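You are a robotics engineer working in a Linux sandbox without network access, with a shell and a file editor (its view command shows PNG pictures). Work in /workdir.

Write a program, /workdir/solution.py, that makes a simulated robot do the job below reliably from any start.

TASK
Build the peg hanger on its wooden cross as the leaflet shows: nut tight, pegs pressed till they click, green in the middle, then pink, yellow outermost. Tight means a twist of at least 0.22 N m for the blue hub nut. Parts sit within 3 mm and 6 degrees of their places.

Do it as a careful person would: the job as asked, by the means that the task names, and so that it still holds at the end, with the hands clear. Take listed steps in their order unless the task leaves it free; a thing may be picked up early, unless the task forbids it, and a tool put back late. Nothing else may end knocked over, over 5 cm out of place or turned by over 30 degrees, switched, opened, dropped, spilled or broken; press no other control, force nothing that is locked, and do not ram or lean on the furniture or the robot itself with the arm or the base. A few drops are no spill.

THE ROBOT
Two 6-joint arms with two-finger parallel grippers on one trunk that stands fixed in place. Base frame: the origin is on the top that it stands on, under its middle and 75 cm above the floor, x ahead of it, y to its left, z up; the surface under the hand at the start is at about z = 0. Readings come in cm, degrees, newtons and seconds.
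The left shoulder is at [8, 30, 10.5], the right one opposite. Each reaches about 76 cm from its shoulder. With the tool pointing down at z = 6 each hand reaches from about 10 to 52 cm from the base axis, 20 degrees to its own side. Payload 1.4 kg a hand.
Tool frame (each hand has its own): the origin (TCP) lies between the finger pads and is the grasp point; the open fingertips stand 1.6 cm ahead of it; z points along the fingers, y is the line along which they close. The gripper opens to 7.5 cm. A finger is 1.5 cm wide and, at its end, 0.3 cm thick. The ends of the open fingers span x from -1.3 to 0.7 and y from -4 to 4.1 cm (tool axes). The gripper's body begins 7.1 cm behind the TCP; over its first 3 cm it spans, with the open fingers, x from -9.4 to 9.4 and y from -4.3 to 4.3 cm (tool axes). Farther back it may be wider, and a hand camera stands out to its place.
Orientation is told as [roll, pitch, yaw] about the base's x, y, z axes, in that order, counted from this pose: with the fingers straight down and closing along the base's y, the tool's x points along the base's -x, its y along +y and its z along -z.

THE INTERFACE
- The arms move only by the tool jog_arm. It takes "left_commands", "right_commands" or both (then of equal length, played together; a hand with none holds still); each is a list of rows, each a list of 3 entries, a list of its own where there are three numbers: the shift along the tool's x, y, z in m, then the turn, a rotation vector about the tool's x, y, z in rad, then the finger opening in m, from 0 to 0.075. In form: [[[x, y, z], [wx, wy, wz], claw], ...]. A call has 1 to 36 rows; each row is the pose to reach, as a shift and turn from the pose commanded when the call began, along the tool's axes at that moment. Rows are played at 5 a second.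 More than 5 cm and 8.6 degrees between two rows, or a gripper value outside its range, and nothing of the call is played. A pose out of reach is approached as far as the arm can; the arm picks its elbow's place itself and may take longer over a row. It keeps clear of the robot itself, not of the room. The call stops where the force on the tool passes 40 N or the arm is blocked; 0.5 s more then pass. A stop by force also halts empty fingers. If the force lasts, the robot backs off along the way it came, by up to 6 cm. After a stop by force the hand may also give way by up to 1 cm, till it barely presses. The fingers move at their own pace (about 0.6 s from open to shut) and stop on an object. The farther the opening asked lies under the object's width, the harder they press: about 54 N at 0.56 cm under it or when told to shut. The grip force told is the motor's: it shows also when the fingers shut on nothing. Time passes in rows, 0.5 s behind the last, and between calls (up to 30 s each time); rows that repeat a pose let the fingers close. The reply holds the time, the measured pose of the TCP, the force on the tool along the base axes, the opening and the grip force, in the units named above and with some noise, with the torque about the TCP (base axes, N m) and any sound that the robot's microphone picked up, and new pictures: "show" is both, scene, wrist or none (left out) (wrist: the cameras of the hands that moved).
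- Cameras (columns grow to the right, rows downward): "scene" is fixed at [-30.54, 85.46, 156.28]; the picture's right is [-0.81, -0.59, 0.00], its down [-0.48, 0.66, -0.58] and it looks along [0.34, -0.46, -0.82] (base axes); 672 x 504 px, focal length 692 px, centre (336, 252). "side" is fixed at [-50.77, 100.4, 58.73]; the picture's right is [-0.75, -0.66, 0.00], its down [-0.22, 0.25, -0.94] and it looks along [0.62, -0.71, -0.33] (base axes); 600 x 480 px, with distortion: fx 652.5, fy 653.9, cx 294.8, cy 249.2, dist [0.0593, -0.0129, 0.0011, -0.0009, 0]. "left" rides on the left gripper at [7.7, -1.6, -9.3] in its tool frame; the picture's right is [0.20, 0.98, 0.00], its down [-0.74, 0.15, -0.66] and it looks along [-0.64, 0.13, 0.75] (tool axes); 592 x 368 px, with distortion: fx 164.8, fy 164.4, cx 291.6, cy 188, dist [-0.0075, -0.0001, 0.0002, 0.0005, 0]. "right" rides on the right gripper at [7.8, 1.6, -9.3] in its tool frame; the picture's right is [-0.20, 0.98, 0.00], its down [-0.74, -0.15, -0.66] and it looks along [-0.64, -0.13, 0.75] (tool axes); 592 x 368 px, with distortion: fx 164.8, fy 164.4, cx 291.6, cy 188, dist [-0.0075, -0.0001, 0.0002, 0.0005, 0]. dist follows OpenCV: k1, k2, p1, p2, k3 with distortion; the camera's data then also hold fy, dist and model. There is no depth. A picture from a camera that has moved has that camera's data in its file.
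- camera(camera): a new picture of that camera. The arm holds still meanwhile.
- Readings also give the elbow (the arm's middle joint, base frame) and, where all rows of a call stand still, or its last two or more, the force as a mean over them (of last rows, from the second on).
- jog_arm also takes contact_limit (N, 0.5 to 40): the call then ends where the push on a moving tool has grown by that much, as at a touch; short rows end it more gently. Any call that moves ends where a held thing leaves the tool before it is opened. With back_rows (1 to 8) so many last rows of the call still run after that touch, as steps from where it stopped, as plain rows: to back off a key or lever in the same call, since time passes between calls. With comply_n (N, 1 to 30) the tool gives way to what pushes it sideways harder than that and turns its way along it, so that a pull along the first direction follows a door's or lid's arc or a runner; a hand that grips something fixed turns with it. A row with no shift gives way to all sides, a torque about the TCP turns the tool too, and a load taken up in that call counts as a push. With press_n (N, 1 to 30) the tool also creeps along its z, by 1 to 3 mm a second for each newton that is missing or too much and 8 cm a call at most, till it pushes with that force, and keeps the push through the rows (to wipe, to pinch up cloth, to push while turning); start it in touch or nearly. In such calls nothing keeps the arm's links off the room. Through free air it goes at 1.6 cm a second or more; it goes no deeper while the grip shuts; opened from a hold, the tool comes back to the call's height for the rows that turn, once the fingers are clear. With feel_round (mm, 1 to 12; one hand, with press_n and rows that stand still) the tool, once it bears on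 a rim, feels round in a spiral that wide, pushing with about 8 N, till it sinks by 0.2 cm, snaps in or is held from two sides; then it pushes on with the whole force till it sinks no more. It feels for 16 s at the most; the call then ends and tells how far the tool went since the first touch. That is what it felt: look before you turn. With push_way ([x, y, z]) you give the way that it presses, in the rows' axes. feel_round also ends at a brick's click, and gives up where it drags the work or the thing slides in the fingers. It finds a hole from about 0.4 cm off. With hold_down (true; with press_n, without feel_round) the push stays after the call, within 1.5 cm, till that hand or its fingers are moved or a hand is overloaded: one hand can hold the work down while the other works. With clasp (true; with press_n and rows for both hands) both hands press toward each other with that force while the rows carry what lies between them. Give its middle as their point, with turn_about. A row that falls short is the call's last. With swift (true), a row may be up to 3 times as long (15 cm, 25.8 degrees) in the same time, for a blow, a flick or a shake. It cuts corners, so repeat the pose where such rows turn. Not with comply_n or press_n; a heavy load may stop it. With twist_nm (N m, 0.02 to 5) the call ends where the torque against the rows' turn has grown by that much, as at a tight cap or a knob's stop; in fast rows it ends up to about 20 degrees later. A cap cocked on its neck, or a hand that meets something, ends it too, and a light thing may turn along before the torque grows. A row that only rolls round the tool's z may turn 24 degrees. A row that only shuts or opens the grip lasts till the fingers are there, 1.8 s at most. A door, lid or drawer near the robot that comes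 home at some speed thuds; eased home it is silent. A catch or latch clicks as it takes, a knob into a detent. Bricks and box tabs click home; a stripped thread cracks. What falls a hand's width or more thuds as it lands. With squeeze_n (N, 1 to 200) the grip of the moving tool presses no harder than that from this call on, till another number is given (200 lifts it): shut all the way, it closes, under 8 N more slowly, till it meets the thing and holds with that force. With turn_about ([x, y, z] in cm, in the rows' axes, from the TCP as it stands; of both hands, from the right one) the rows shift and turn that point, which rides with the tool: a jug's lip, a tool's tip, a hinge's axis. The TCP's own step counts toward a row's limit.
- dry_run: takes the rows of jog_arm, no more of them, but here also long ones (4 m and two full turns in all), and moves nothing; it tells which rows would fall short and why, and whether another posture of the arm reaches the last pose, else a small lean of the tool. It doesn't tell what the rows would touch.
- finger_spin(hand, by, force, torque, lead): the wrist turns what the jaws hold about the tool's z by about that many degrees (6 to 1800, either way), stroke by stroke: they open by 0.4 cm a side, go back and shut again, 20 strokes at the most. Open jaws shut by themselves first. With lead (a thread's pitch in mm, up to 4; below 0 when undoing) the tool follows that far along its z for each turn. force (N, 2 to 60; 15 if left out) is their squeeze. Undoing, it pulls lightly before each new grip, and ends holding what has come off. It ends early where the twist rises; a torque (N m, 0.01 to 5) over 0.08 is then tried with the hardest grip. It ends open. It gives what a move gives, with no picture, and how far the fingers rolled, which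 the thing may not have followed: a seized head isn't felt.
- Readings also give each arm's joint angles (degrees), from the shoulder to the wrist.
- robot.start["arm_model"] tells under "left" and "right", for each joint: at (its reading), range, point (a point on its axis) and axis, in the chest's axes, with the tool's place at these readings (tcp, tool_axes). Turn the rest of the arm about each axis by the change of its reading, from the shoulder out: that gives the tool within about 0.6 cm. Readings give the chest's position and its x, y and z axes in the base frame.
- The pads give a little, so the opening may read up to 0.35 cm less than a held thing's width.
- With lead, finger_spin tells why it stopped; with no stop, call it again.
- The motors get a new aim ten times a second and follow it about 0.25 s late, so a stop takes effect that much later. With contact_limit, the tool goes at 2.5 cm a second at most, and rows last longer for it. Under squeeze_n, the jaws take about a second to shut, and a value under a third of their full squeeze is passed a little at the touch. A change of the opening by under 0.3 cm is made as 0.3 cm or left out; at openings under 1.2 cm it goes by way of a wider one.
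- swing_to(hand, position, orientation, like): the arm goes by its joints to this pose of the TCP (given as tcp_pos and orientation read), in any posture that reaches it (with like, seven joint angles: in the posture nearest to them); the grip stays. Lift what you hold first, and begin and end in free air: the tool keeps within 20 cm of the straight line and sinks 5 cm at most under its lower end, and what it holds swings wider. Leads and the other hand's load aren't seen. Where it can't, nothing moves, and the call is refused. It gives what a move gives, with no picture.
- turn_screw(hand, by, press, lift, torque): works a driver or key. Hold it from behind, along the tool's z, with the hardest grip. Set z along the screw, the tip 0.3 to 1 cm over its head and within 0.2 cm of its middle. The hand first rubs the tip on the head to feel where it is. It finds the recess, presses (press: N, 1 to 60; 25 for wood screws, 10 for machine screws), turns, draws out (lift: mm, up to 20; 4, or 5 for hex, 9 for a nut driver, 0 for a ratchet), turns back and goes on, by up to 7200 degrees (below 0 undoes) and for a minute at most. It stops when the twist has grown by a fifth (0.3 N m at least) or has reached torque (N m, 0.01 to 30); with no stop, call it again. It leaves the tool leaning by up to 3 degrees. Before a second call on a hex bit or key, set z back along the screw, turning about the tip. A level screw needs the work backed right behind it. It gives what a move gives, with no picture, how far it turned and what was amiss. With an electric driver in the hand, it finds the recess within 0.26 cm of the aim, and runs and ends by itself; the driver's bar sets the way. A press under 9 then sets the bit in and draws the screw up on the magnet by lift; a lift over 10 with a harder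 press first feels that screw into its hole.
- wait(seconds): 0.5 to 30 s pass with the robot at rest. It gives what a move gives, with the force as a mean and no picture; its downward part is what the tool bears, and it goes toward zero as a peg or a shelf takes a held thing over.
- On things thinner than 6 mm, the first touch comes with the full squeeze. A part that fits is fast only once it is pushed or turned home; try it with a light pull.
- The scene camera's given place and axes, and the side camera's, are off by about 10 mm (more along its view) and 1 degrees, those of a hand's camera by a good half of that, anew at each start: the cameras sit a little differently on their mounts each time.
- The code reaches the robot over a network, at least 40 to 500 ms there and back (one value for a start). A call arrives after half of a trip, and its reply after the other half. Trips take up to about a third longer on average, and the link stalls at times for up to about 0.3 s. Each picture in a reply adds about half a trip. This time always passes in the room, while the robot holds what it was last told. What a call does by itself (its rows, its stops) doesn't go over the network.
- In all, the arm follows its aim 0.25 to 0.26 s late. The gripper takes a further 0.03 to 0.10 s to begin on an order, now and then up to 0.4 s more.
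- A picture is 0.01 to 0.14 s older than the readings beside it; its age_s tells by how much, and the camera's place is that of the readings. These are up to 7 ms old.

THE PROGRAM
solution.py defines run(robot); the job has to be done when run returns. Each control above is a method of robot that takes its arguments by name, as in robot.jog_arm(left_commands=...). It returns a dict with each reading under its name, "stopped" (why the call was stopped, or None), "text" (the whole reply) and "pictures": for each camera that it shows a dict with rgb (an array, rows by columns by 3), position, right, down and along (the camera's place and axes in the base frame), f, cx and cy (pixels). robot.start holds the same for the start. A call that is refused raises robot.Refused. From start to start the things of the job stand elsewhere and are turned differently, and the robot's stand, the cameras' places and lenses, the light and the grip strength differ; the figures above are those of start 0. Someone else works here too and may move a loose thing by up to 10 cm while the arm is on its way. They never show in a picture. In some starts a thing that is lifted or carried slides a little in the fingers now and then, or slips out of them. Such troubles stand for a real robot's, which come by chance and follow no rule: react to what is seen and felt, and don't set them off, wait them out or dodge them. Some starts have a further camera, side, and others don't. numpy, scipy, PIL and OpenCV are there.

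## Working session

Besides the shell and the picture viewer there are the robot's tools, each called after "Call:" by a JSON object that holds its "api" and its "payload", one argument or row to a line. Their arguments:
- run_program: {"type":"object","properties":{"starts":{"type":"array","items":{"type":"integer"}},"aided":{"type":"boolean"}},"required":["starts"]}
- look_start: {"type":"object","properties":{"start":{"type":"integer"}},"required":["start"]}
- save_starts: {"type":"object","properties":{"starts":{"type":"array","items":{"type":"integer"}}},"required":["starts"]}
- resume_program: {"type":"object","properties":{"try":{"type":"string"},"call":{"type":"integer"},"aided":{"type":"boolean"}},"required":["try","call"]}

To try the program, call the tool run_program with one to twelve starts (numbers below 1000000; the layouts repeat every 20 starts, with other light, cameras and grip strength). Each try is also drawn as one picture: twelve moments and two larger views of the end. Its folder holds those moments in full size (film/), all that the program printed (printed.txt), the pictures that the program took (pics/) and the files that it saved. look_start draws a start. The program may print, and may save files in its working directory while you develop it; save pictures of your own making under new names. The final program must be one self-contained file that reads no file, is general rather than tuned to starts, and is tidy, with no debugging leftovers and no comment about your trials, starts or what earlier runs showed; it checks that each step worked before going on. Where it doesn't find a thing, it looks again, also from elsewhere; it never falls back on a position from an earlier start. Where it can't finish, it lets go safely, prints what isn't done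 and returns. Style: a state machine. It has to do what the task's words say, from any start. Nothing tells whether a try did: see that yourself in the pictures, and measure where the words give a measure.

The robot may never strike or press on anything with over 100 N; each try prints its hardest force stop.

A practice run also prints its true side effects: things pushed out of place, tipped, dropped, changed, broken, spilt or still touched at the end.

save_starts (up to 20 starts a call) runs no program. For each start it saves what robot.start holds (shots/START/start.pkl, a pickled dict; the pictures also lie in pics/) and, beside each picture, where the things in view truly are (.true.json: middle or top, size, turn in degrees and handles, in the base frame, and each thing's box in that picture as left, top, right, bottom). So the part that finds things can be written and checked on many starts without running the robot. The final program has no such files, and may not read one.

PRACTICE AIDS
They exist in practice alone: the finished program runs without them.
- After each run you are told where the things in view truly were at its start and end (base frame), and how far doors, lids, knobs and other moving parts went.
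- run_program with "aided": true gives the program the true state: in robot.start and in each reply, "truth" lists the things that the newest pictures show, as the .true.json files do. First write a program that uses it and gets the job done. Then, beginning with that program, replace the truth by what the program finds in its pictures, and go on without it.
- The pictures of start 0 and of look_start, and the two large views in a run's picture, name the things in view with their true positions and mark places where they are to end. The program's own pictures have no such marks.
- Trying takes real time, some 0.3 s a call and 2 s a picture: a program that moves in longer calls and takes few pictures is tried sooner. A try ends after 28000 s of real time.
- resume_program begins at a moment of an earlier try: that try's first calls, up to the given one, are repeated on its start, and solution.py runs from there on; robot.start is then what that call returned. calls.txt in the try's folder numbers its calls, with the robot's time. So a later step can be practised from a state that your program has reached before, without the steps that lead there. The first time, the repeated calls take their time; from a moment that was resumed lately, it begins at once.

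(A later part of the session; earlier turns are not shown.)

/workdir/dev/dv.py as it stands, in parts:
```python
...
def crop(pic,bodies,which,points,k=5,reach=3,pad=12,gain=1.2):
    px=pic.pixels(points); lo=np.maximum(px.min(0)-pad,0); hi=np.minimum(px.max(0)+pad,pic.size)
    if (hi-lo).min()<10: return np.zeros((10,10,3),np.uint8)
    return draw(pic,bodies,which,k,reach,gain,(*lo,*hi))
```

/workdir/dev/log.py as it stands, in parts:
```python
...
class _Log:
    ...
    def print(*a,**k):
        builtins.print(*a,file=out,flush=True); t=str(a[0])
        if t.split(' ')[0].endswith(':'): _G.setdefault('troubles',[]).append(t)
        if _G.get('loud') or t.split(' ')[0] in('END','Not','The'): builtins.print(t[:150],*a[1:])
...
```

Call:
{"api": "run_program", "payload": {
  "starts": [201,203,204,207,209,210,211,214,215,218,236,237],
  "aided": false
}}

```text
start 201: the program ran to its end; ended at 1158 s after 525 calls; force stops 0; side effects: none; picture: runs/025_start201/film.png
truly, at the start (base frame, cm): white hanger arm middle [33.2, 27.0, 2.7], turned 0.0 degrees; white hanger arm middle [40.2, 36.1, 2.2], turned 145.0 degrees; white hanger arm middle [37.6, 44.7, 1.8], turned 6.0 degrees; white hanger arm middle [22.1, 46.1, 1.6], turned 143.0 degrees; blue hub nut middle [18.7, 27.1, 2.3], turned -59.0 degrees; green hanger peg middle [36.5, -16.0, 4.5], turned -90.0 degrees; pink hanger peg middle [22.5, -10.0, 4.5], turned -90.0 degrees; pink hanger peg middle [22.5, -22.0, 4.5], turned -90.0 degrees; pink hanger peg middle [29.5, -16.0, 4.5], turned -90.0 degrees; pink hanger peg middle [36.5, -22.0, 4.5], turned -90.0 degrees; yellow hanger peg middle [22.5, -16.0, 4.5], turned -90.0 degrees; yellow hanger peg middle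 [29.5, -10.0, 4.5], turned -90.0 degrees; yellow hanger peg middle [29.5, -22.0, 4.5], turned -90.0 degrees; yellow hanger peg middle [36.5, -10.0, 4.5], turned -90.0 degrees; pale blue wash basin middle [53.0, -43.7, 5.0], turned -90.0 degrees; small orange t-shirt middle [52.9, -44.6, 3.6], its own corners (two of the hem, then the upper outer ends) [[61.5, -43.2, 0.6], [53.7, -45.0, 0.5], [48.1, -34.7, 0.5], [58.6, -52.0, 0.5]], the middle of its top edge [43.9, -41.8, 0.6], 21% lying open
truly, at the end (base frame, cm): white hanger arm middle [37.1, 9.0, 9.3], turned 1.0 degrees; white hanger arm middle [22.8, 9.0, 9.3], turned 180.0 degrees; white hanger arm middle [30.0, 1.9, 9.3], turned -90.0 degrees; white hanger arm middle [29.9, 16.2, 9.3], turned 91.0 degrees; blue hub nut middle [29.9, 9.0, 10.9], turned 99.0 degrees; green hanger peg middle [29.9, 9.0, 14.6], turned -91.0 degrees; pink hanger peg middle [36.7, 9.0, 12.5], turned 0.0 degrees; pink hanger peg middle [23.2, 9.0, 12.5], turned 0.0 degrees; pink hanger peg middle [29.9, 15.8, 12.5], turned -92.0 degrees; pink hanger peg middle [30.0, 2.2, 12.5], turned -90.0 degrees; yellow hanger peg middle [41.7, 9.0, 12.5], turned 0.0 degrees; yellow hanger peg middle [30.0, -2.8, 12.5], turned -89.0 degrees; yellow hanger peg middle [18.2, 9.0, 12.5], turned -1.0 degrees; yellow hanger peg middle [29.8, 20.8, 12.5], turned -90.0 degrees; clothes peg jaw middle [27.1, -67.8, 11.0], turned to -0.0 degrees (shut 0.0, open 18.0); clothes peg middle [28.2, -67.8, 11.0], turned -89.0 degrees
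truly, parts that move: clothes peg jaw turns from 0 (shut) to 18 (open) degrees: -0 at the start, -0 to -0 on the way, -0 at the end
The hanger is built: every peg has clicked, and the nut has taken 0.97 N m.

start 203: the program ran to its end; ended at 1146 s after 529 calls; force stops 0; side effects: none; picture: runs/025_start203/film.png
truly, at the start (base frame, cm): white hanger arm middle [26.2, 27.5, 1.8], turned -167.0 degrees; white hanger arm middle [27.4, 41.3, 1.8], turned -79.0 degrees; white hanger arm middle [44.2, 31.1, 2.4], turned 0.0 degrees; white hanger arm middle [26.1, 33.1, 1.8], turned -177.0 degrees; blue hub nut middle [43.6, 49.3, 1.5], turned -32.0 degrees; green hanger peg middle [41.5, -16.0, 4.5], turned -90.0 degrees; pink hanger peg middle [27.5, -10.0, 4.5], turned -90.0 degrees; pink hanger peg middle [27.5, -22.0, 4.5], turned -90.0 degrees; pink hanger peg middle [34.5, -16.0, 4.5], turned -90.0 degrees; pink hanger peg middle [41.5, -22.0, 4.5], turned -90.0 degrees; yellow hanger peg middle [27.5, -16.0, 4.5], turned -90.0 degrees; yellow hanger peg middle [34.5, -10.0, 4.5], turned -90.0 degrees; yellow hanger peg middle [34.5, -22.0, 4.5], turned -90.0 degrees; yellow hanger peg middle [41.5, -10.0, 4.5], turned -90.0 degrees; blue hanger hub middle [35.0, 9.0, 5.9], turned -90.0 degrees; peg hanger board middle [35.0, 9.0, 4.1], turned -90.0 degrees
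truly, at the end (base frame, cm): white hanger arm middle [35.0, 16.1, 9.3], turned 90.0 degrees; white hanger arm middle [35.1, 1.8, 9.3], turned -89.0 degrees; white hanger arm middle [42.1, 9.0, 9.3], turned 0.0 degrees; white hanger arm middle [27.8, 8.9, 9.3], turned -180.0 degrees; blue hub nut middle [35.0, 8.9, 10.8], turned -135.0 degrees; green hanger peg middle [34.9, 8.9, 14.6], turned -89.0 degrees; pink hanger peg middle [41.8, 9.0, 12.5], turned -2.0 degrees; pink hanger peg middle [35.0, 15.7, 12.5], turned -91.0 degrees; pink hanger peg middle [35.1, 2.2, 12.5], turned -89.0 degrees; pink hanger peg middle [28.2, 8.9, 12.5], turned 1.0 degrees; yellow hanger peg middle [46.8, 9.0, 12.5], turned 0.0 degrees; yellow hanger peg middle [35.1, -2.8, 12.5], turned -88.0 degrees; yellow hanger peg middle [23.2, 8.9, 12.5], turned 180.0 degrees; yellow hanger peg middle [34.9, 20.7, 12.5], turned -90.0 degrees; clothes peg middle [24.9, -67.9, 11.0], turned -92.0 degrees; clothes peg jaw middle [23.8, -67.9, 11.0], turned to -0.0 degrees (shut 0.0, open 18.0)
truly, parts that move: clothes peg jaw turns from 0 (shut) to 18 (open) degrees: -0 at the start, -0 to -0 on the way, -0 at the end; pump inlet valve turns from 0 (shut) to 90 (open) degrees: 90 at the start, 90 to 90 on the way, 90 at the end
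The hanger is built: every peg has clicked, and the nut has taken 0.70 N m.

start 204: the program ran to its end; ended at 1386 s after 599 calls; force stops 0; side effects: none; picture: runs/025_start204/film.png
truly, at the start (base frame, cm): white hanger arm middle [33.2, 17.0, 2.7], turned 0.0 degrees; white hanger arm middle [14.5, 31.1, 0.7], turned 92.0 degrees; white hanger arm middle [33.2, 26.0, 2.7], turned 0.0 degrees; white hanger arm middle [33.0, 34.5, 1.8], turned 12.0 degrees; blue hub nut middle [20.1, 17.3, 2.3], turned 55.0 degrees; green hanger peg middle [36.5, -26.0, 4.5], turned -90.0 degrees; pink hanger peg middle [22.5, -20.0, 4.5], turned -90.0 degrees; pink hanger peg middle [22.5, -32.0, 4.5], turned -90.0 degrees; pink hanger peg middle [29.5, -26.0, 4.5], turned -90.0 degrees; pink hanger peg middle [36.5, -32.0, 4.5], turned -90.0 degrees; yellow hanger peg middle [22.5, -26.0, 4.5], turned -90.0 degrees; yellow hanger peg middle [29.5, -20.0, 4.5], turned -90.0 degrees; yellow hanger peg middle [29.5, -32.0, 4.5], turned -90.0 degrees; yellow hanger peg middle [36.5, -20.0, 4.5], turned -90.0 degrees; pale blue wash basin middle [53.0, -53.7, 5.0], turned -90.0 degrees; small orange t-shirt middle [52.9, -54.6, 3.6], its own corners (two of the hem, then the upper outer ends) [[61.5, -53.2, 0.6], [53.7, -55.0, 0.5], [48.1, -44.7, 0.5], [58.6, -62.0, 0.5]], the middle of its top edge [43.9, -51.8, 0.6], 21% lying open
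truly, at the end (base frame, cm): white hanger arm middle [37.1, -0.9, 9.3], turned 1.0 degrees; white hanger arm middle [22.8, -0.9, 9.3], turned -179.0 degrees; white hanger arm middle [29.9, 6.2, 9.3], turned 91.0 degrees; white hanger arm middle [29.9, -8.1, 9.3], turned -90.0 degrees; blue hub nut middle [29.9, -0.9, 10.8], turned -35.0 degrees; green hanger peg middle [29.9, -0.9, 14.6], turned -90.0 degrees; pink hanger peg middle [29.9, -7.7, 12.5], turned -89.0 degrees; pink hanger peg middle [23.1, -0.9, 12.5], turned 0.0 degrees; pink hanger peg middle [29.9, 5.9, 12.5], turned -90.0 degrees; pink hanger peg middle [36.7, -0.9, 12.5], turned 0.0 degrees; yellow hanger peg middle [18.1, -1.0, 12.5], turned 1.0 degrees; yellow hanger peg middle [41.7, -0.9, 12.5], turned -178.0 degrees; yellow hanger peg middle [29.9, -12.7, 12.5], turned 91.0 degrees; yellow hanger peg middle [29.9, 10.9, 12.5], turned -89.0 degrees; small orange t-shirt middle [52.9, -54.6, 3.6], its own corners (two of the hem, then the upper outer ends) [[61.5, -53.2, 0.6], [53.7, -55.0, 0.5], [48.1, -44.7, 0.5], [58.6, -62.0, 0.5]], the middle of its top edge [43.9, -51.8, 0.6], 21% lying open; pale blue wash basin middle [53.0, -53.7, 5.0], turned -90.0 degrees
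FETCH: the white arm is no longer where it was
FETCH: the fingers do not get down to the white arm
The hanger is built: every peg has clicked, and the nut has taken 0.60 N m.

start 207: the program ran to its end; ended at 1194 s after 540 calls; force stops 0; side effects: none; picture: runs/025_start207/film.png
truly, at the start (base frame, cm): white hanger arm middle [25.0, 32.4, 1.8], turned -82.0 degrees; white hanger arm middle [39.3, 40.4, 1.0], turned 3.0 degrees; white hanger arm middle [35.2, 36.2, 1.0], turned 0.0 degrees; white hanger arm middle [34.4, 25.9, 2.6], turned -139.0 degrees; blue hub nut middle [20.8, 19.6, 2.1], turned -157.0 degrees; green hanger peg middle [41.5, -26.0, 4.5], turned -90.0 degrees; pink hanger peg middle [27.5, -20.0, 4.5], turned -90.0 degrees; pink hanger peg middle [27.5, -32.0, 4.5], turned -90.0 degrees; pink hanger peg middle [34.5, -26.0, 4.5], turned -90.0 degrees; pink hanger peg middle [41.5, -32.0, 4.5], turned -90.0 degrees; yellow hanger peg middle [27.5, -26.0, 4.5], turned -90.0 degrees; yellow hanger peg middle [34.5, -20.0, 4.5], turned -90.0 degrees; yellow hanger peg middle [34.5, -32.0, 4.5], turned -90.0 degrees; yellow hanger peg middle [41.5, -20.0, 4.5], turned -90.0 degrees; blue hanger hub middle [35.0, -1.0, 5.9], turned -90.0 degrees; peg hanger board middle [35.0, -1.0, 4.1], turned -90.0 degrees
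truly, at the end (base frame, cm): white hanger arm middle [35.1, 6.0, 9.3], turned 90.0 degrees; white hanger arm middle [42.2, -1.2, 9.3], turned 0.0 degrees; white hanger arm middle [27.9, -1.1, 9.3], turned -180.0 degrees; white hanger arm middle [35.0, -8.3, 9.3], turned -89.0 degrees; blue hub nut middle [35.0, -1.1, 10.8], turned 144.0 degrees; green hanger peg middle [35.0, -1.1, 14.6], turned -89.0 degrees; pink hanger peg middle [41.8, -1.2, 12.5], turned -180.0 degrees; pink hanger peg middle [28.2, -1.1, 12.5], turned 0.0 degrees; pink hanger peg middle [35.0, -7.9, 12.5], turned -89.0 degrees; pink hanger peg middle [35.1, 5.6, 12.5], turned 90.0 degrees; yellow hanger peg middle [35.1, 10.6, 12.5], turned -91.0 degrees; yellow hanger peg middle [23.2, -1.1, 12.5], turned -179.0 degrees; yellow hanger peg middle [35.1, -12.9, 12.5], turned -89.0 degrees; yellow hanger peg middle [46.8, -1.2, 12.5], turned 180.0 degrees; clothes peg middle [24.9, -77.9, 11.0], turned -92.0 degrees; small orange t-shirt middle [57.9, -54.6, 3.6], its own corners (two of the hem, then the upper outer ends) [[66.5, -53.2, 0.6], [58.7, -55.0, 0.5], [53.1, -44.7, 0.5], [63.6, -62.0, 0.5]], the middle of its top edge [48.9, -51.8, 0.6], 21% lying open
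truly, parts that move: clothes peg jaw turns from 0 (shut) to 18 (open) degrees: -0 at the start, -0 to -0 on the way, -0 at the end
The hanger is built: every peg has clicked, and the nut has taken 0.60 N m.

start 209: the program ran to its end; ended at 1107 s after 549 calls; force stops 0; side effects: none; picture: runs/025_start209/film.png
truly, at the start (base frame, cm): white hanger arm middle [27.2, 47.0, 2.4], turned 1.0 degrees; white hanger arm middle [33.2, 36.5, 2.7], turned 0.0 degrees; white hanger arm middle [30.6, 51.4, 1.0], turned -4.0 degrees; white hanger arm middle [17.1, 43.6, 1.8], turned -4.0 degrees; blue hub nut middle [17.1, 32.2, 2.3], turned 171.0 degrees; green hanger peg middle [36.5, -11.0, 4.5], turned -90.0 degrees; pink hanger peg middle [22.5, -5.0, 4.5], turned -90.0 degrees; pink hanger peg middle [22.5, -17.0, 4.5], turned -90.0 degrees; pink hanger peg middle [29.5, -11.0, 4.5], turned -90.0 degrees; pink hanger peg middle [36.5, -17.0, 4.5], turned -90.0 degrees; yellow hanger peg middle [22.5, -11.0, 4.5], turned -90.0 degrees; yellow hanger peg middle [29.5, -5.0, 4.5], turned -90.0 degrees; yellow hanger peg middle [29.5, -17.0, 4.5], turned -90.0 degrees; yellow hanger peg middle [36.5, -5.0, 4.5], turned -90.0 degrees; blue hanger hub middle [30.0, 14.0, 5.9], turned -90.0 degrees; small orange t-shirt middle [52.9, -39.6, 3.6], its own corners (two of the hem, then the upper outer ends) [[61.5, -38.2, 0.6], [53.7, -40.0, 0.5], [48.1, -29.7, 0.5], [58.6, -47.0, 0.5]], the middle of its top edge [43.9, -36.8, 0.6], 21% lying open
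truly, at the end (base frame, cm): white hanger arm middle [30.1, 6.7, 9.3], turned -90.0 degrees; white hanger arm middle [37.2, 13.9, 9.3], turned 0.0 degrees; white hanger arm middle [22.9, 14.0, 9.3], turned 180.0 degrees; white hanger arm middle [30.1, 21.1, 9.3], turned 90.0 degrees; blue hub nut middle [30.1, 13.9, 10.8], turned -80.0 degrees; green hanger peg middle [30.1, 13.9, 14.6], turned -90.0 degrees; pink hanger peg middle [36.8, 13.9, 12.5], turned 0.0 degrees; pink hanger peg middle [23.3, 14.0, 12.5], turned -1.0 degrees; pink hanger peg middle [30.1, 20.7, 12.5], turned -91.0 degrees; pink hanger peg middle [30.1, 7.1, 12.5], turned -89.0 degrees; yellow hanger peg middle [41.8, 13.9, 12.5], turned 0.0 degrees; yellow hanger peg middle [30.2, 25.7, 12.5], turned 89.0 degrees; yellow hanger peg middle [30.1, 2.1, 12.5], turned -88.0 degrees; yellow hanger peg middle [18.3, 14.0, 12.5], turned -1.0 degrees; clothes peg jaw middle [27.1, -62.8, 11.0], turned to -0.0 degrees (shut 0.0, open 18.0); clothes peg middle [24.3, -62.9, 11.0], turned -91.0 degrees
truly, parts that move: clothes peg jaw turns from 0 (shut) to 18 (open) degrees: -0 at the start, -0 to -0 on the way, -0 at the end
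ALIGN: the arms have come too near each other
The hanger is built: every peg has clicked, and the nut has taken 0.65 N m.

start 210: the program ran to its end; ended at 1094 s after 553 calls; force stops 0; side effects: none; picture: runs/025_start210/film.png
truly, at the start (base frame, cm): white hanger arm middle [44.4, 24.3, 2.4], turned 141.0 degrees; white hanger arm middle [23.2, 29.4, 1.8], turned -12.0 degrees; white hanger arm middle [40.9, 42.3, 1.5], turned -60.0 degrees; white hanger arm middle [29.0, 34.0, 1.8], turned 0.0 degrees; blue hub nut middle [31.5, 43.5, 1.5], turned 79.0 degrees; green hanger peg middle [41.5, -21.0, 4.5], turned -90.0 degrees; pink hanger peg middle [27.5, -15.0, 4.5], turned -90.0 degrees; pink hanger peg middle [27.5, -27.0, 4.5], turned -90.0 degrees; pink hanger peg middle [34.5, -21.0, 4.5], turned -90.0 degrees; pink hanger peg middle [41.5, -27.0, 4.5], turned -90.0 degrees; yellow hanger peg middle [27.5, -21.0, 4.5], turned -90.0 degrees; yellow hanger peg middle [34.5, -15.0, 4.5], turned -90.0 degrees; yellow hanger peg middle [34.5, -27.0, 4.5], turned -90.0 degrees; yellow hanger peg middle [41.5, -15.0, 4.5], turned -90.0 degrees; blue hanger hub middle [35.0, 4.0, 5.9], turned -90.0 degrees; pale blue wash basin middle [58.0, -48.7, 5.0], turned -90.0 degrees
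truly, at the end (base frame, cm): white hanger arm middle [27.9, 4.1, 9.3], turned 180.0 degrees; white hanger arm middle [35.1, 11.1, 9.3], turned 90.0 degrees; white hanger arm middle [42.2, 4.0, 9.3], turned 0.0 degrees; white hanger arm middle [35.0, -3.2, 9.3], turned -89.0 degrees; blue hub nut middle [35.1, 4.0, 10.8], turned 106.0 degrees; green hanger peg middle [35.1, 4.0, 14.6], turned -90.0 degrees; pink hanger peg middle [41.8, 4.0, 12.5], turned -1.0 degrees; pink hanger peg middle [35.0, -2.8, 12.5], turned -89.0 degrees; pink hanger peg middle [35.1, 10.7, 12.5], turned -91.0 degrees; pink hanger peg middle [28.3, 4.0, 12.5], turned 0.0 degrees; yellow hanger peg middle [35.2, 15.7, 12.5], turned -91.0 degrees; yellow hanger peg middle [23.3, 4.1, 12.5], turned 180.0 degrees; yellow hanger peg middle [35.1, -7.8, 12.5], turned 92.0 degrees; yellow hanger peg middle [46.8, 4.0, 12.5], turned -179.0 degrees; clothes peg jaw middle [23.8, -72.9, 11.0], turned to -0.0 degrees (shut 0.0, open 18.0); clothes peg middle [24.9, -72.9, 11.0], turned -92.0 degrees
truly, parts that move: clothes peg jaw turns from 0 (shut) to 18 (open) degrees: -0 at the start, -0 to -0 on the way, -0 at the end
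The hanger is built: every peg has clicked, and the nut has taken 0.62 N m.

start 211: the program ran to its end; ended at 1165 s after 578 calls; force stops 0; side effects: none; picture: runs/025_start211/film.png
truly, at the start (base frame, cm): white hanger arm middle [31.3, 26.8, 2.2], turned -123.0 degrees; white hanger arm middle [35.3, 42.0, 1.4], turned -26.0 degrees; white hanger arm middle [44.0, 28.7, 2.4], turned -167.0 degrees; white hanger arm middle [44.5, 34.7, 2.3], turned -161.0 degrees; blue hub nut middle [22.2, 27.5, 2.3], turned 29.0 degrees; green hanger peg middle [41.5, -21.0, 4.5], turned -90.0 degrees; pink hanger peg middle [27.5, -15.0, 4.5], turned -90.0 degrees; pink hanger peg middle [27.5, -27.0, 4.5], turned -90.0 degrees; pink hanger peg middle [34.5, -21.0, 4.5], turned -90.0 degrees; pink hanger peg middle [41.5, -27.0, 4.5], turned -90.0 degrees; yellow hanger peg middle [27.5, -21.0, 4.5], turned -90.0 degrees; yellow hanger peg middle [34.5, -15.0, 4.5], turned -90.0 degrees; yellow hanger peg middle [34.5, -27.0, 4.5], turned -90.0 degrees; yellow hanger peg middle [41.5, -15.0, 4.5], turned -90.0 degrees; blue hanger hub middle [35.0, 4.0, 5.9], turned -90.0 degrees; pale blue wash basin middle [58.0, -48.7, 5.0], turned -90.0 degrees
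truly, at the end (base frame, cm): white hanger arm middle [34.9, -3.1, 9.3], turned -90.0 degrees; white hanger arm middle [42.1, 4.0, 9.3], turned 0.0 degrees; white hanger arm middle [34.9, 11.1, 9.3], turned 90.0 degrees; white hanger arm middle [27.8, 4.0, 9.3], turned 180.0 degrees; blue hub nut middle [35.0, 4.0, 10.8], turned -172.0 degrees; green hanger peg middle [35.0, 4.0, 14.6], turned -90.0 degrees; pink hanger peg middle [41.8, 4.0, 12.5], turned 0.0 degrees; pink hanger peg middle [28.2, 4.0, 12.5], turned -180.0 degrees; pink hanger peg middle [34.9, 10.8, 12.5], turned -92.0 degrees; pink hanger peg middle [34.9, -2.8, 12.5], turned 91.0 degrees; yellow hanger peg middle [34.9, 15.8, 12.5], turned -91.0 degrees; yellow hanger peg middle [23.2, 4.0, 12.5], turned 180.0 degrees; yellow hanger peg middle [35.0, -7.8, 12.5], turned 89.0 degrees; yellow hanger peg middle [46.8, 4.1, 12.5], turned -179.0 degrees; clothes peg jaw middle [23.8, -72.9, 11.0], turned to -0.0 degrees (shut 0.0, open 18.0); clothes peg middle [24.9, -72.9, 11.0], turned -92.0 degrees
truly, parts that move: clothes peg jaw turns from 0 (shut) to 18 (open) degrees: -0 at the start, -0 to -0 on the way, -0 at the end; tumble dryer water tank slides from 0 (shut) to 200 (open) mm: 0 at the start, 0 to 0 on the way, 0 at the end
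The hanger is built: every peg has clicked, and the nut has taken 0.69 N m.

start 214: the program ran to its end; ended at 1116 s after 529 calls; force stops 0; side effects: none; picture: runs/025_start214/film.png
truly, at the start (base frame, cm): white hanger arm middle [26.4, 22.4, 2.3], turned -170.0 degrees; white hanger arm middle [26.0, 41.7, 1.0], turned 3.0 degrees; white hanger arm middle [38.6, 24.6, 2.4], turned -66.0 degrees; white hanger arm middle [40.0, 42.1, 1.5], turned -39.0 degrees; blue hub nut middle [18.8, 33.2, 2.3], turned 61.0 degrees; green hanger peg middle [36.5, -21.0, 4.5], turned -90.0 degrees; pink hanger peg middle [22.5, -15.0, 4.5], turned -90.0 degrees; pink hanger peg middle [22.5, -27.0, 4.5], turned -90.0 degrees; pink hanger peg middle [29.5, -21.0, 4.5], turned -90.0 degrees; pink hanger peg middle [36.5, -27.0, 4.5], turned -90.0 degrees; yellow hanger peg middle [22.5, -21.0, 4.5], turned -90.0 degrees; yellow hanger peg middle [29.5, -15.0, 4.5], turned -90.0 degrees; yellow hanger peg middle [29.5, -27.0, 4.5], turned -90.0 degrees; yellow hanger peg middle [36.5, -15.0, 4.5], turned -90.0 degrees; pale blue wash basin middle [53.0, -48.7, 5.0], turned -90.0 degrees; small orange t-shirt middle [52.9, -49.6, 3.6], its own corners (two of the hem, then the upper outer ends) [[61.5, -48.2, 0.6], [53.7, -50.0, 0.5], [48.1, -39.7, 0.5], [58.6, -57.0, 0.5]], the middle of its top edge [43.9, -46.8, 0.6], 21% lying open
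truly, at the end (base frame, cm): white hanger arm middle [29.8, 11.2, 9.3], turned 91.0 degrees; white hanger arm middle [22.9, 4.1, 9.3], turned 180.0 degrees; white hanger arm middle [37.1, 4.1, 9.3], turned 1.0 degrees; white hanger arm middle [29.9, -3.1, 9.3], turned -90.0 degrees; blue hub nut middle [30.0, 4.1, 10.9], turned -174.0 degrees; green hanger peg middle [30.0, 4.1, 14.6], turned -90.0 degrees; pink hanger peg middle [36.8, 4.1, 12.5], turned 0.0 degrees; pink hanger peg middle [29.9, -2.7, 12.5], turned -90.0 degrees; pink hanger peg middle [29.9, 10.8, 12.5], turned -89.0 degrees; pink hanger peg middle [23.2, 4.1, 12.5], turned 0.0 degrees; yellow hanger peg middle [41.8, 4.2, 12.5], turned 1.0 degrees; yellow hanger peg middle [29.9, -7.7, 12.5], turned -90.0 degrees; yellow hanger peg middle [18.2, 4.1, 12.5], turned 180.0 degrees; yellow hanger peg middle [29.7, 15.8, 12.5], turned -89.0 degrees; clothes peg jaw middle [27.1, -72.8, 11.0], turned to -0.0 degrees (shut 0.0, open 18.0); clothes peg middle [24.3, -72.9, 11.0], turned -91.0 degrees
truly, parts that move: clothes peg jaw turns from 0 (shut) to 18 (open) degrees: -0 at the start, -0 to -0 on the way, -0 at the end
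LOCATE: the right hand finds no place to look from
The hanger is built: every peg has clicked, and the nut has taken 0.78 N m.

start 215: the program ran to its end; ended at 1111 s after 540 calls; force stops 0; side effects: none; picture: runs/025_start215/film.png
truly, at the start (base frame, cm): white hanger arm middle [33.2, 12.0, 2.7], turned 0.0 degrees; white hanger arm middle [35.4, 27.6, 1.4], turned -88.0 degrees; white hanger arm middle [20.0, 28.5, 1.8], turned 112.0 degrees; white hanger arm middle [15.4, 14.2, 1.6], turned -122.0 degrees; blue hub nut middle [28.8, 32.1, 1.9], turned 165.0 degrees; green hanger peg middle [36.5, -31.0, 4.5], turned -90.0 degrees; pink hanger peg middle [22.5, -25.0, 4.5], turned -90.0 degrees; pink hanger peg middle [22.5, -37.0, 4.5], turned -90.0 degrees; pink hanger peg middle [29.5, -31.0, 4.5], turned -90.0 degrees; pink hanger peg middle [36.5, -37.0, 4.5], turned -90.0 degrees; yellow hanger peg middle [22.5, -31.0, 4.5], turned -90.0 degrees; yellow hanger peg middle [29.5, -25.0, 4.5], turned -90.0 degrees; yellow hanger peg middle [29.5, -37.0, 4.5], turned -90.0 degrees; yellow hanger peg middle [36.5, -25.0, 4.5], turned -90.0 degrees; blue hanger hub middle [30.0, -6.0, 5.9], turned -90.0 degrees; peg hanger leaflet middle [56.5, -9.5, 13.3], turned -91.0 degrees
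truly, at the end (base frame, cm): white hanger arm middle [37.1, -5.9, 9.3], turned 1.0 degrees; white hanger arm middle [22.8, -6.0, 9.3], turned -179.0 degrees; white hanger arm middle [30.0, 1.2, 9.3], turned 90.0 degrees; white hanger arm middle [30.0, -13.1, 9.3], turned -89.0 degrees; blue hub nut middle [30.0, -6.0, 10.8], turned 50.0 degrees; green hanger peg middle [30.0, -6.0, 14.6], turned -89.0 degrees; pink hanger peg middle [30.0, -12.8, 12.5], turned -88.0 degrees; pink hanger peg middle [23.2, -6.0, 12.5], turned 2.0 degrees; pink hanger peg middle [30.0, 0.8, 12.5], turned 91.0 degrees; pink hanger peg middle [36.7, -5.9, 12.5], turned 2.0 degrees; yellow hanger peg middle [18.2, -6.1, 12.5], turned 1.0 degrees; yellow hanger peg middle [30.0, 5.8, 12.5], turned -88.0 degrees; yellow hanger peg middle [30.1, -17.8, 12.5], turned -89.0 degrees; yellow hanger peg middle [41.7, -5.8, 12.5], turned -179.0 degrees; small orange t-shirt middle [52.9, -59.6, 3.6], its own corners (two of the hem, then the upper outer ends) [[61.5, -58.2, 0.6], [53.7, -60.0, 0.5], [48.1, -49.7, 0.5], [58.6, -67.0, 0.5]], the middle of its top edge [43.9, -56.8, 0.6], 21% lying open; pale blue wash basin middle [53.0, -58.7, 5.0], turned -90.0 degrees
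FETCH: the fingers did not shut squarely on the white arm
The hanger is built: every peg has clicked, and the nut has taken 0.72 N m.

start 218: the program ran to its end; ended at 1330 s after 600 calls; force stops 0; side effects: none; picture: runs/025_start218/film.png
truly, at the start (base frame, cm): white hanger arm middle [29.7, 39.0, 1.4], turned -120.0 degrees; white hanger arm middle [35.1, 17.6, 2.4], turned 130.0 degrees; white hanger arm middle [19.2, 33.6, 1.8], turned 100.0 degrees; white hanger arm middle [39.0, 36.4, 1.6], turned 142.0 degrees; blue hub nut middle [23.8, 18.4, 2.3], turned 167.0 degrees; green hanger peg middle [36.5, -26.0, 4.5], turned -90.0 degrees; pink hanger peg middle [22.5, -20.0, 4.5], turned -90.0 degrees; pink hanger peg middle [22.5, -32.0, 4.5], turned -90.0 degrees; pink hanger peg middle [29.5, -26.0, 4.5], turned -90.0 degrees; pink hanger peg middle [36.5, -32.0, 4.5], turned -90.0 degrees; yellow hanger peg middle [22.5, -26.0, 4.5], turned -90.0 degrees; yellow hanger peg middle [29.5, -20.0, 4.5], turned -90.0 degrees; yellow hanger peg middle [29.5, -32.0, 4.5], turned -90.0 degrees; yellow hanger peg middle [36.5, -20.0, 4.5], turned -90.0 degrees; pale blue wash basin middle [53.0, -53.7, 5.0], turned -90.0 degrees; small orange t-shirt middle [52.9, -54.6, 3.6], its own corners (two of the hem, then the upper outer ends) [[61.5, -53.2, 0.6], [53.7, -55.0, 0.5], [48.1, -44.7, 0.5], [58.6, -62.0, 0.5]], the middle of its top edge [43.9, -51.8, 0.6], 21% lying open
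truly, at the end (base frame, cm): white hanger arm middle [30.1, 6.0, 9.3], turned 90.0 degrees; white hanger arm middle [30.1, -8.3, 9.3], turned -90.0 degrees; white hanger arm middle [37.2, -1.1, 9.3], turned 1.0 degrees; white hanger arm middle [22.9, -1.1, 9.3], turned -180.0 degrees; blue hub nut middle [30.1, -1.1, 10.8], turned 126.0 degrees; green hanger peg middle [30.0, -1.1, 14.6], turned -89.0 degrees; pink hanger peg middle [30.0, -7.9, 12.5], turned -89.0 degrees; pink hanger peg middle [23.3, -1.1, 12.5], turned 1.0 degrees; pink hanger peg middle [36.9, -1.1, 12.5], turned -178.0 degrees; pink hanger peg middle [30.1, 5.7, 12.5], turned 90.0 degrees; yellow hanger peg middle [30.1, 10.7, 12.5], turned -91.0 degrees; yellow hanger peg middle [30.1, -12.9, 12.5], turned -90.0 degrees; yellow hanger peg middle [18.3, -1.1, 12.5], turned 1.0 degrees; yellow hanger peg middle [41.8, -1.0, 12.5], turned -179.0 degrees; clothes peg middle [24.3, -77.9, 11.0], turned -91.0 degrees; clothes peg middle [19.9, -77.9, 11.0], turned -92.0 degrees
FETCH: the blue nut is no longer where it was
The hanger is built: every peg has clicked, and the nut has taken 0.77 N m.

start 236: the program ran to its end; ended at 1264 s after 562 calls; force stops 0; side effects: none; picture: runs/025_start236/film.png
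truly, at the start (base frame, cm): white hanger arm middle [38.2, 22.0, 2.7], turned 0.0 degrees; white hanger arm middle [44.9, 42.8, 1.0], turned 11.0 degrees; white hanger arm middle [43.4, 31.7, 2.5], turned 59.0 degrees; white hanger arm middle [31.1, 38.6, 1.8], turned -176.0 degrees; blue hub nut middle [20.3, 23.1, 2.0], turned -14.0 degrees; green hanger peg middle [41.5, -21.0, 4.5], turned -90.0 degrees; pink hanger peg middle [27.5, -15.0, 4.5], turned -90.0 degrees; pink hanger peg middle [27.5, -27.0, 4.5], turned -90.0 degrees; pink hanger peg middle [34.5, -21.0, 4.5], turned -90.0 degrees; pink hanger peg middle [41.5, -27.0, 4.5], turned -90.0 degrees; yellow hanger peg middle [27.5, -21.0, 4.5], turned -90.0 degrees; yellow hanger peg middle [34.5, -15.0, 4.5], turned -90.0 degrees; yellow hanger peg middle [34.5, -27.0, 4.5], turned -90.0 degrees; yellow hanger peg middle [41.5, -15.0, 4.5], turned -90.0 degrees; blue hanger hub middle [35.0, 4.0, 5.9], turned -90.0 degrees; pale blue wash basin middle [58.0, -48.7, 5.0], turned -90.0 degrees
truly, at the end (base frame, cm): white hanger arm middle [35.0, 11.1, 9.3], turned 90.0 degrees; white hanger arm middle [35.0, -3.3, 9.3], turned -90.0 degrees; white hanger arm middle [42.1, 3.9, 9.3], turned 0.0 degrees; white hanger arm middle [27.7, 3.9, 9.3], turned 180.0 degrees; blue hub nut middle [34.9, 3.9, 10.8], turned 162.0 degrees; green hanger peg middle [34.9, 3.9, 14.6], turned -90.0 degrees; pink hanger peg middle [41.7, 3.9, 12.5], turned -1.0 degrees; pink hanger peg middle [28.1, 3.9, 12.5], turned -179.0 degrees; pink hanger peg middle [35.0, 10.7, 12.5], turned -89.0 degrees; pink hanger peg middle [35.0, -2.9, 12.5], turned 91.0 degrees; yellow hanger peg middle [35.0, 15.7, 12.5],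 turned -90.0 degrees; yellow hanger peg middle [23.1, 3.9, 12.5], turned 179.0 degrees; yellow hanger peg middle [35.0, -7.9, 12.5], turned 91.0 degrees; yellow hanger peg middle [46.7, 3.9, 12.5], turned 180.0 degrees; clothes peg middle [24.9, -72.9, 11.0], turned -92.0 degrees; clothes peg jaw middle [23.8, -72.9, 11.0], turned to -0.0 degrees (shut 0.0, open 18.0)
truly, parts that move: clothes peg jaw turns from 0 (shut) to 18 (open) degrees: -0 at the start, -0 to -0 on the way, -0 at the end
The hanger is built: every peg has clicked, and the nut has taken 0.67 N m.

start 237: the program ran to its end; ended at 1092 s after 555 calls; force stops 0; side effects: none; picture: runs/025_start237/film.png
truly, at the start (base frame, cm): white hanger arm middle [44.0, 22.4, 2.4], turned -175.0 degrees; white hanger arm middle [38.2, 26.5, 2.7], turned 0.0 degrees; white hanger arm middle [47.9, 34.3, 1.8], turned -70.0 degrees; white hanger arm middle [41.6, 43.7, 1.5], turned 88.0 degrees; blue hub nut middle [34.0, 40.9, 2.1], turned 103.0 degrees; green hanger peg middle [41.5, -21.0, 4.5], turned -90.0 degrees; pink hanger peg middle [27.5, -15.0, 4.5], turned -90.0 degrees; pink hanger peg middle [27.5, -27.0, 4.5], turned -90.0 degrees; pink hanger peg middle [34.5, -21.0, 4.5], turned -90.0 degrees; pink hanger peg middle [41.5, -27.0, 4.5], turned -90.0 degrees; yellow hanger peg middle [27.5, -21.0, 4.5], turned -90.0 degrees; yellow hanger peg middle [34.5, -15.0, 4.5], turned -90.0 degrees; yellow hanger peg middle [34.5, -27.0, 4.5], turned -90.0 degrees; yellow hanger peg middle [41.5, -15.0, 4.5], turned -90.0 degrees; blue hanger hub middle [35.0, 4.0, 5.9], turned -90.0 degrees; pale blue wash basin middle [58.0, -48.7, 5.0], turned -90.0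 degrees
truly, at the end (base frame, cm): white hanger arm middle [34.9, 11.1, 9.3], turned 91.0 degrees; white hanger arm middle [35.0, -3.2, 9.3], turned -89.0 degrees; white hanger arm middle [27.8, 3.9, 9.3], turned -180.0 degrees; white hanger arm middle [42.1, 3.9, 9.3], turned 1.0 degrees; blue hub nut middle [35.0, 3.9, 10.8], turned 87.0 degrees; green hanger peg middle [35.0, 3.9, 14.6], turned 90.0 degrees; pink hanger peg middle [41.8, 3.9, 12.5], turned -1.0 degrees; pink hanger peg middle [35.0, -2.9, 12.5], turned -89.0 degrees; pink hanger peg middle [35.0, 10.7, 12.5], turned -89.0 degrees; pink hanger peg middle [28.2, 3.9, 12.5], turned 1.0 degrees; yellow hanger peg middle [46.8, 4.0, 12.5], turned 0.0 degrees; yellow hanger peg middle [35.0, -7.9, 12.5], turned -89.0 degrees; yellow hanger peg middle [23.2, 3.9, 12.5], turned 1.0 degrees; yellow hanger peg middle [34.9, 15.7, 12.5], turned -90.0 degrees; clothes peg middle [24.9, -72.9, 11.0], turned -92.0 degrees; clothes peg jaw middle [23.8, -72.9, 11.0], turned to -0.0 degrees (shut 0.0, open 18.0)
truly, parts that move: clothes peg jaw turns from 0 (shut) to 18 (open) degrees: -0 at the start, -0 to -0 on the way, -0 at the end
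The hanger is built: every peg has clicked, and the nut has taken 0.61 N m.
```

```bash
cd /workdir && md5sum solution.py && wc -l solution.py && ls runs | tail -15 && grep -n "open(\|pickle\|np.load\|imwrite\|truth" solution.py | head
```

```text
58dcd7bef190e64dac5b02701a444a98  solution.py
2272 solution.py
023_start117
023_start119
024_start116
025_start201
025_start203
025_start204
025_start207
025_start209
025_start210
025_start211
025_start214
025_start215
025_start218
025_start236
025_start237
1159:    def in_the_open(self, tool, rise):
1923:        hand.travel(hand.in_the_open(take, headroom(plan.part, take) + 2), [hand])
```

```bash
cd /workdir && for d in runs/025_*; do echo "== $d"; cat $d/printed.txt; done
```

```text
== runs/025_start201
The hanger is built: every peg has clicked, and the nut has taken 0.97 N m.
== runs/025_start203
The hanger is built: every peg has clicked, and the nut has taken 0.70 N m.
== runs/025_start204
FETCH: the white arm is no longer where it was
FETCH: the fingers do not get down to the white arm
The hanger is built: every peg has clicked, and the nut has taken 0.60 N m.
== runs/025_start207
The hanger is built: every peg has clicked, and the nut has taken 0.60 N m.
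== runs/025_start209
ALIGN: the arms have come too near each other
The hanger is built: every peg has clicked, and the nut has taken 0.65 N m.
== runs/025_start210
The hanger is built: every peg has clicked, and the nut has taken 0.62 N m.
== runs/025_start211
The hanger is built: every peg has clicked, and the nut has taken 0.69 N m.
== runs/025_start214
LOCATE: the right hand finds no place to look from
The hanger is built: every peg has clicked, and the nut has taken 0.78 N m.
== runs/025_start215
FETCH: the fingers did not shut squarely on the white arm
The hanger is built: every peg has clicked, and the nut has taken 0.72 N m.
== runs/025_start218
FETCH: the blue nut is no longer where it was
The hanger is built: every peg has clicked, and the nut has taken 0.77 N m.
== runs/025_start236
The hanger is built: every peg has clicked, and the nut has taken 0.67 N m.
== runs/025_start237
The hanger is built: every peg has clicked, and the nut has taken 0.61 N m.
```

View /workdir/runs/025_start204/film.png

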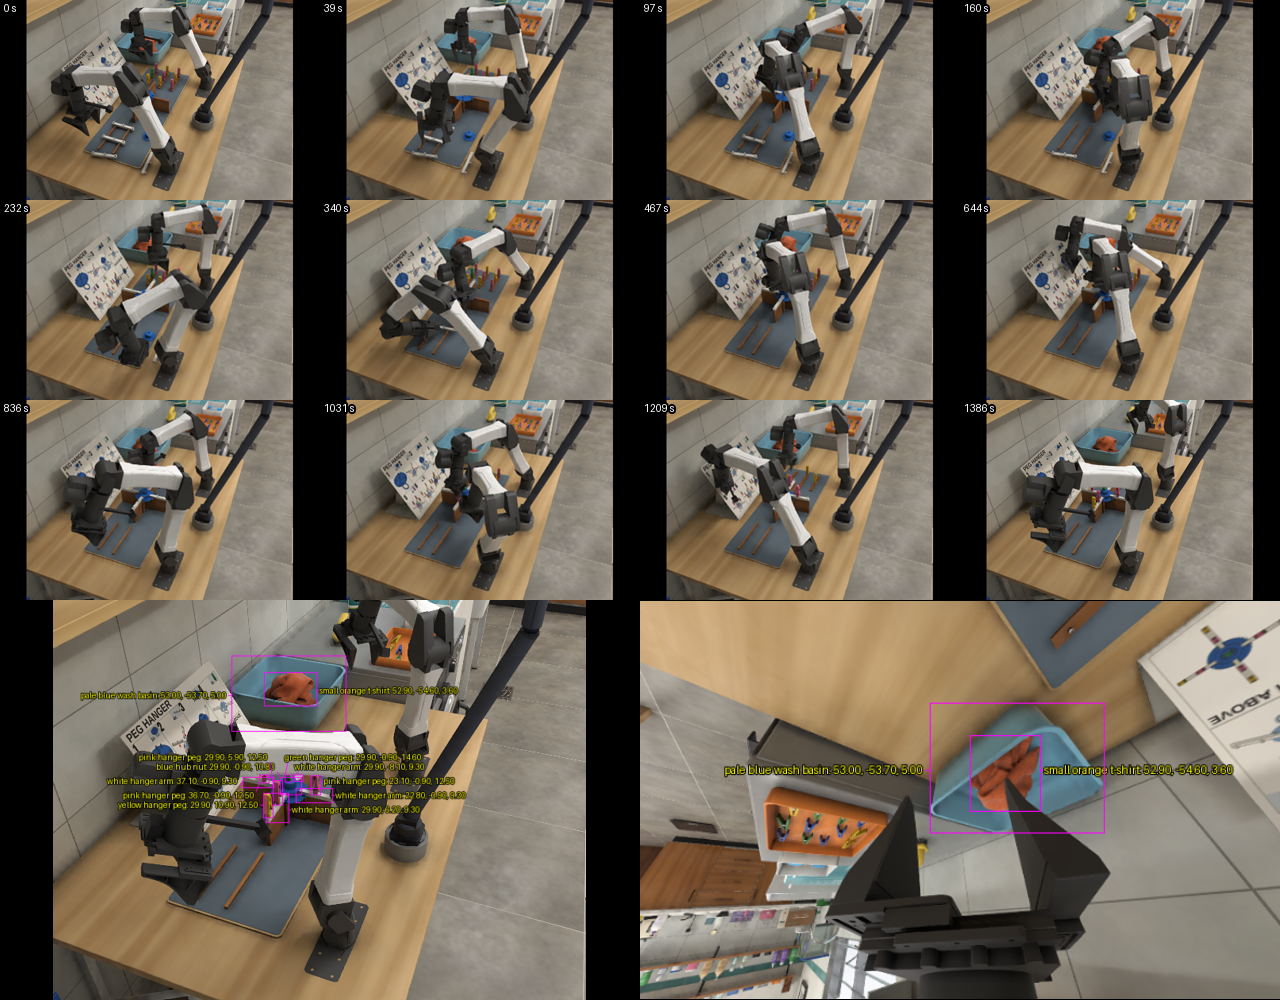

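```bash
cd /workdir && ls runs/025_start204 runs/025_start204/film && python -c "
from PIL import Image
import glob
for f in sorted(glob.glob('runs/025_*/film.png')): print(f, Image.open(f).size)
for f in sorted(glob.glob('runs/025_start204/film/*')): print(f, Image.open(f).size)
"
```

```text
runs/025_start204:
calls.txt
film
film.png
pics
printed.txt
solution.py

runs/025_start204/film:
00_0s.png
01_39s.png
02_97s.png
03_160s.png
04_232s.png
05_340s.png
06_467s.png
07_644s.png
08_836s.png
09_1031s.png
10_1209s.png
11_1386s.png
runs/025_start201/film.png (1280, 1000)
runs/025_start203/film.png (1280, 1000)
runs/025_start204/film.png (1280, 1000)
runs/025_start207/film.png (1280, 1000)
runs/025_start209/film.png (1280, 1000)
runs/025_start210/film.png (1280, 1000)
runs/025_start211/film.png (1280, 1000)
runs/025_start214/film.png (1280, 1000)
runs/025_start215/film.png (1280, 1000)
runs/025_start218/film.png (1280, 1000)
runs/025_start236/film.png (1280, 1000)
runs/025_start237/film.png (1280, 1000)
runs/025_start204/film/00_0s.png (640, 400)
runs/025_start204/film/01_39s.png (640, 400)
runs/025_start204/film/02_97s.png (640, 400)
runs/025_start204/film/03_160s.png (640, 400)
runs/025_start204/film/04_232s.png (640, 400)
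runs/025_start204/film/05_340s.png (640, 400)
runs/025_start204/film/06_467s.png (640, 400)
runs/025_start204/film/07_644s.png (640, 400)
runs/025_start204/film/08_836s.png (640, 400)
runs/025_start204/film/09_1031s.png (640, 400)
runs/025_start204/film/10_1209s.png (640, 400)
runs/025_start204/film/11_1386s.png (640, 400)
```

```bash
cd /workdir && python -c "
from PIL import Image, ImageDraw
import glob
ds=sorted(glob.glob('runs/025_*'))
sheet=Image.new('RGB',(4*480,3*400))
for i,d in enumerate(ds):
    f=sorted(glob.glob(d+'/film/11_*'))[0]
    im=Image.open(f).convert('RGB').crop((70,0,550,400))
    ImageDraw.Draw(im).text((4,4),d[-8:],fill=(255,255,0))
    sheet.paste(im,((i%4)*480,(i//4)*400))
sheet.save('/tmp/ends_025.png')
"; for d in runs/025_*; do cmp solution.py $d/solution.py && echo "$d same"; done
```

```text
runs/025_start201 same
runs/025_start203 same
runs/025_start204 same
runs/025_start207 same
runs/025_start209 same
runs/025_start210 same
runs/025_start211 same
runs/025_start214 same
runs/025_start215 same
runs/025_start218 same
runs/025_start236 same
runs/025_start237 same
```

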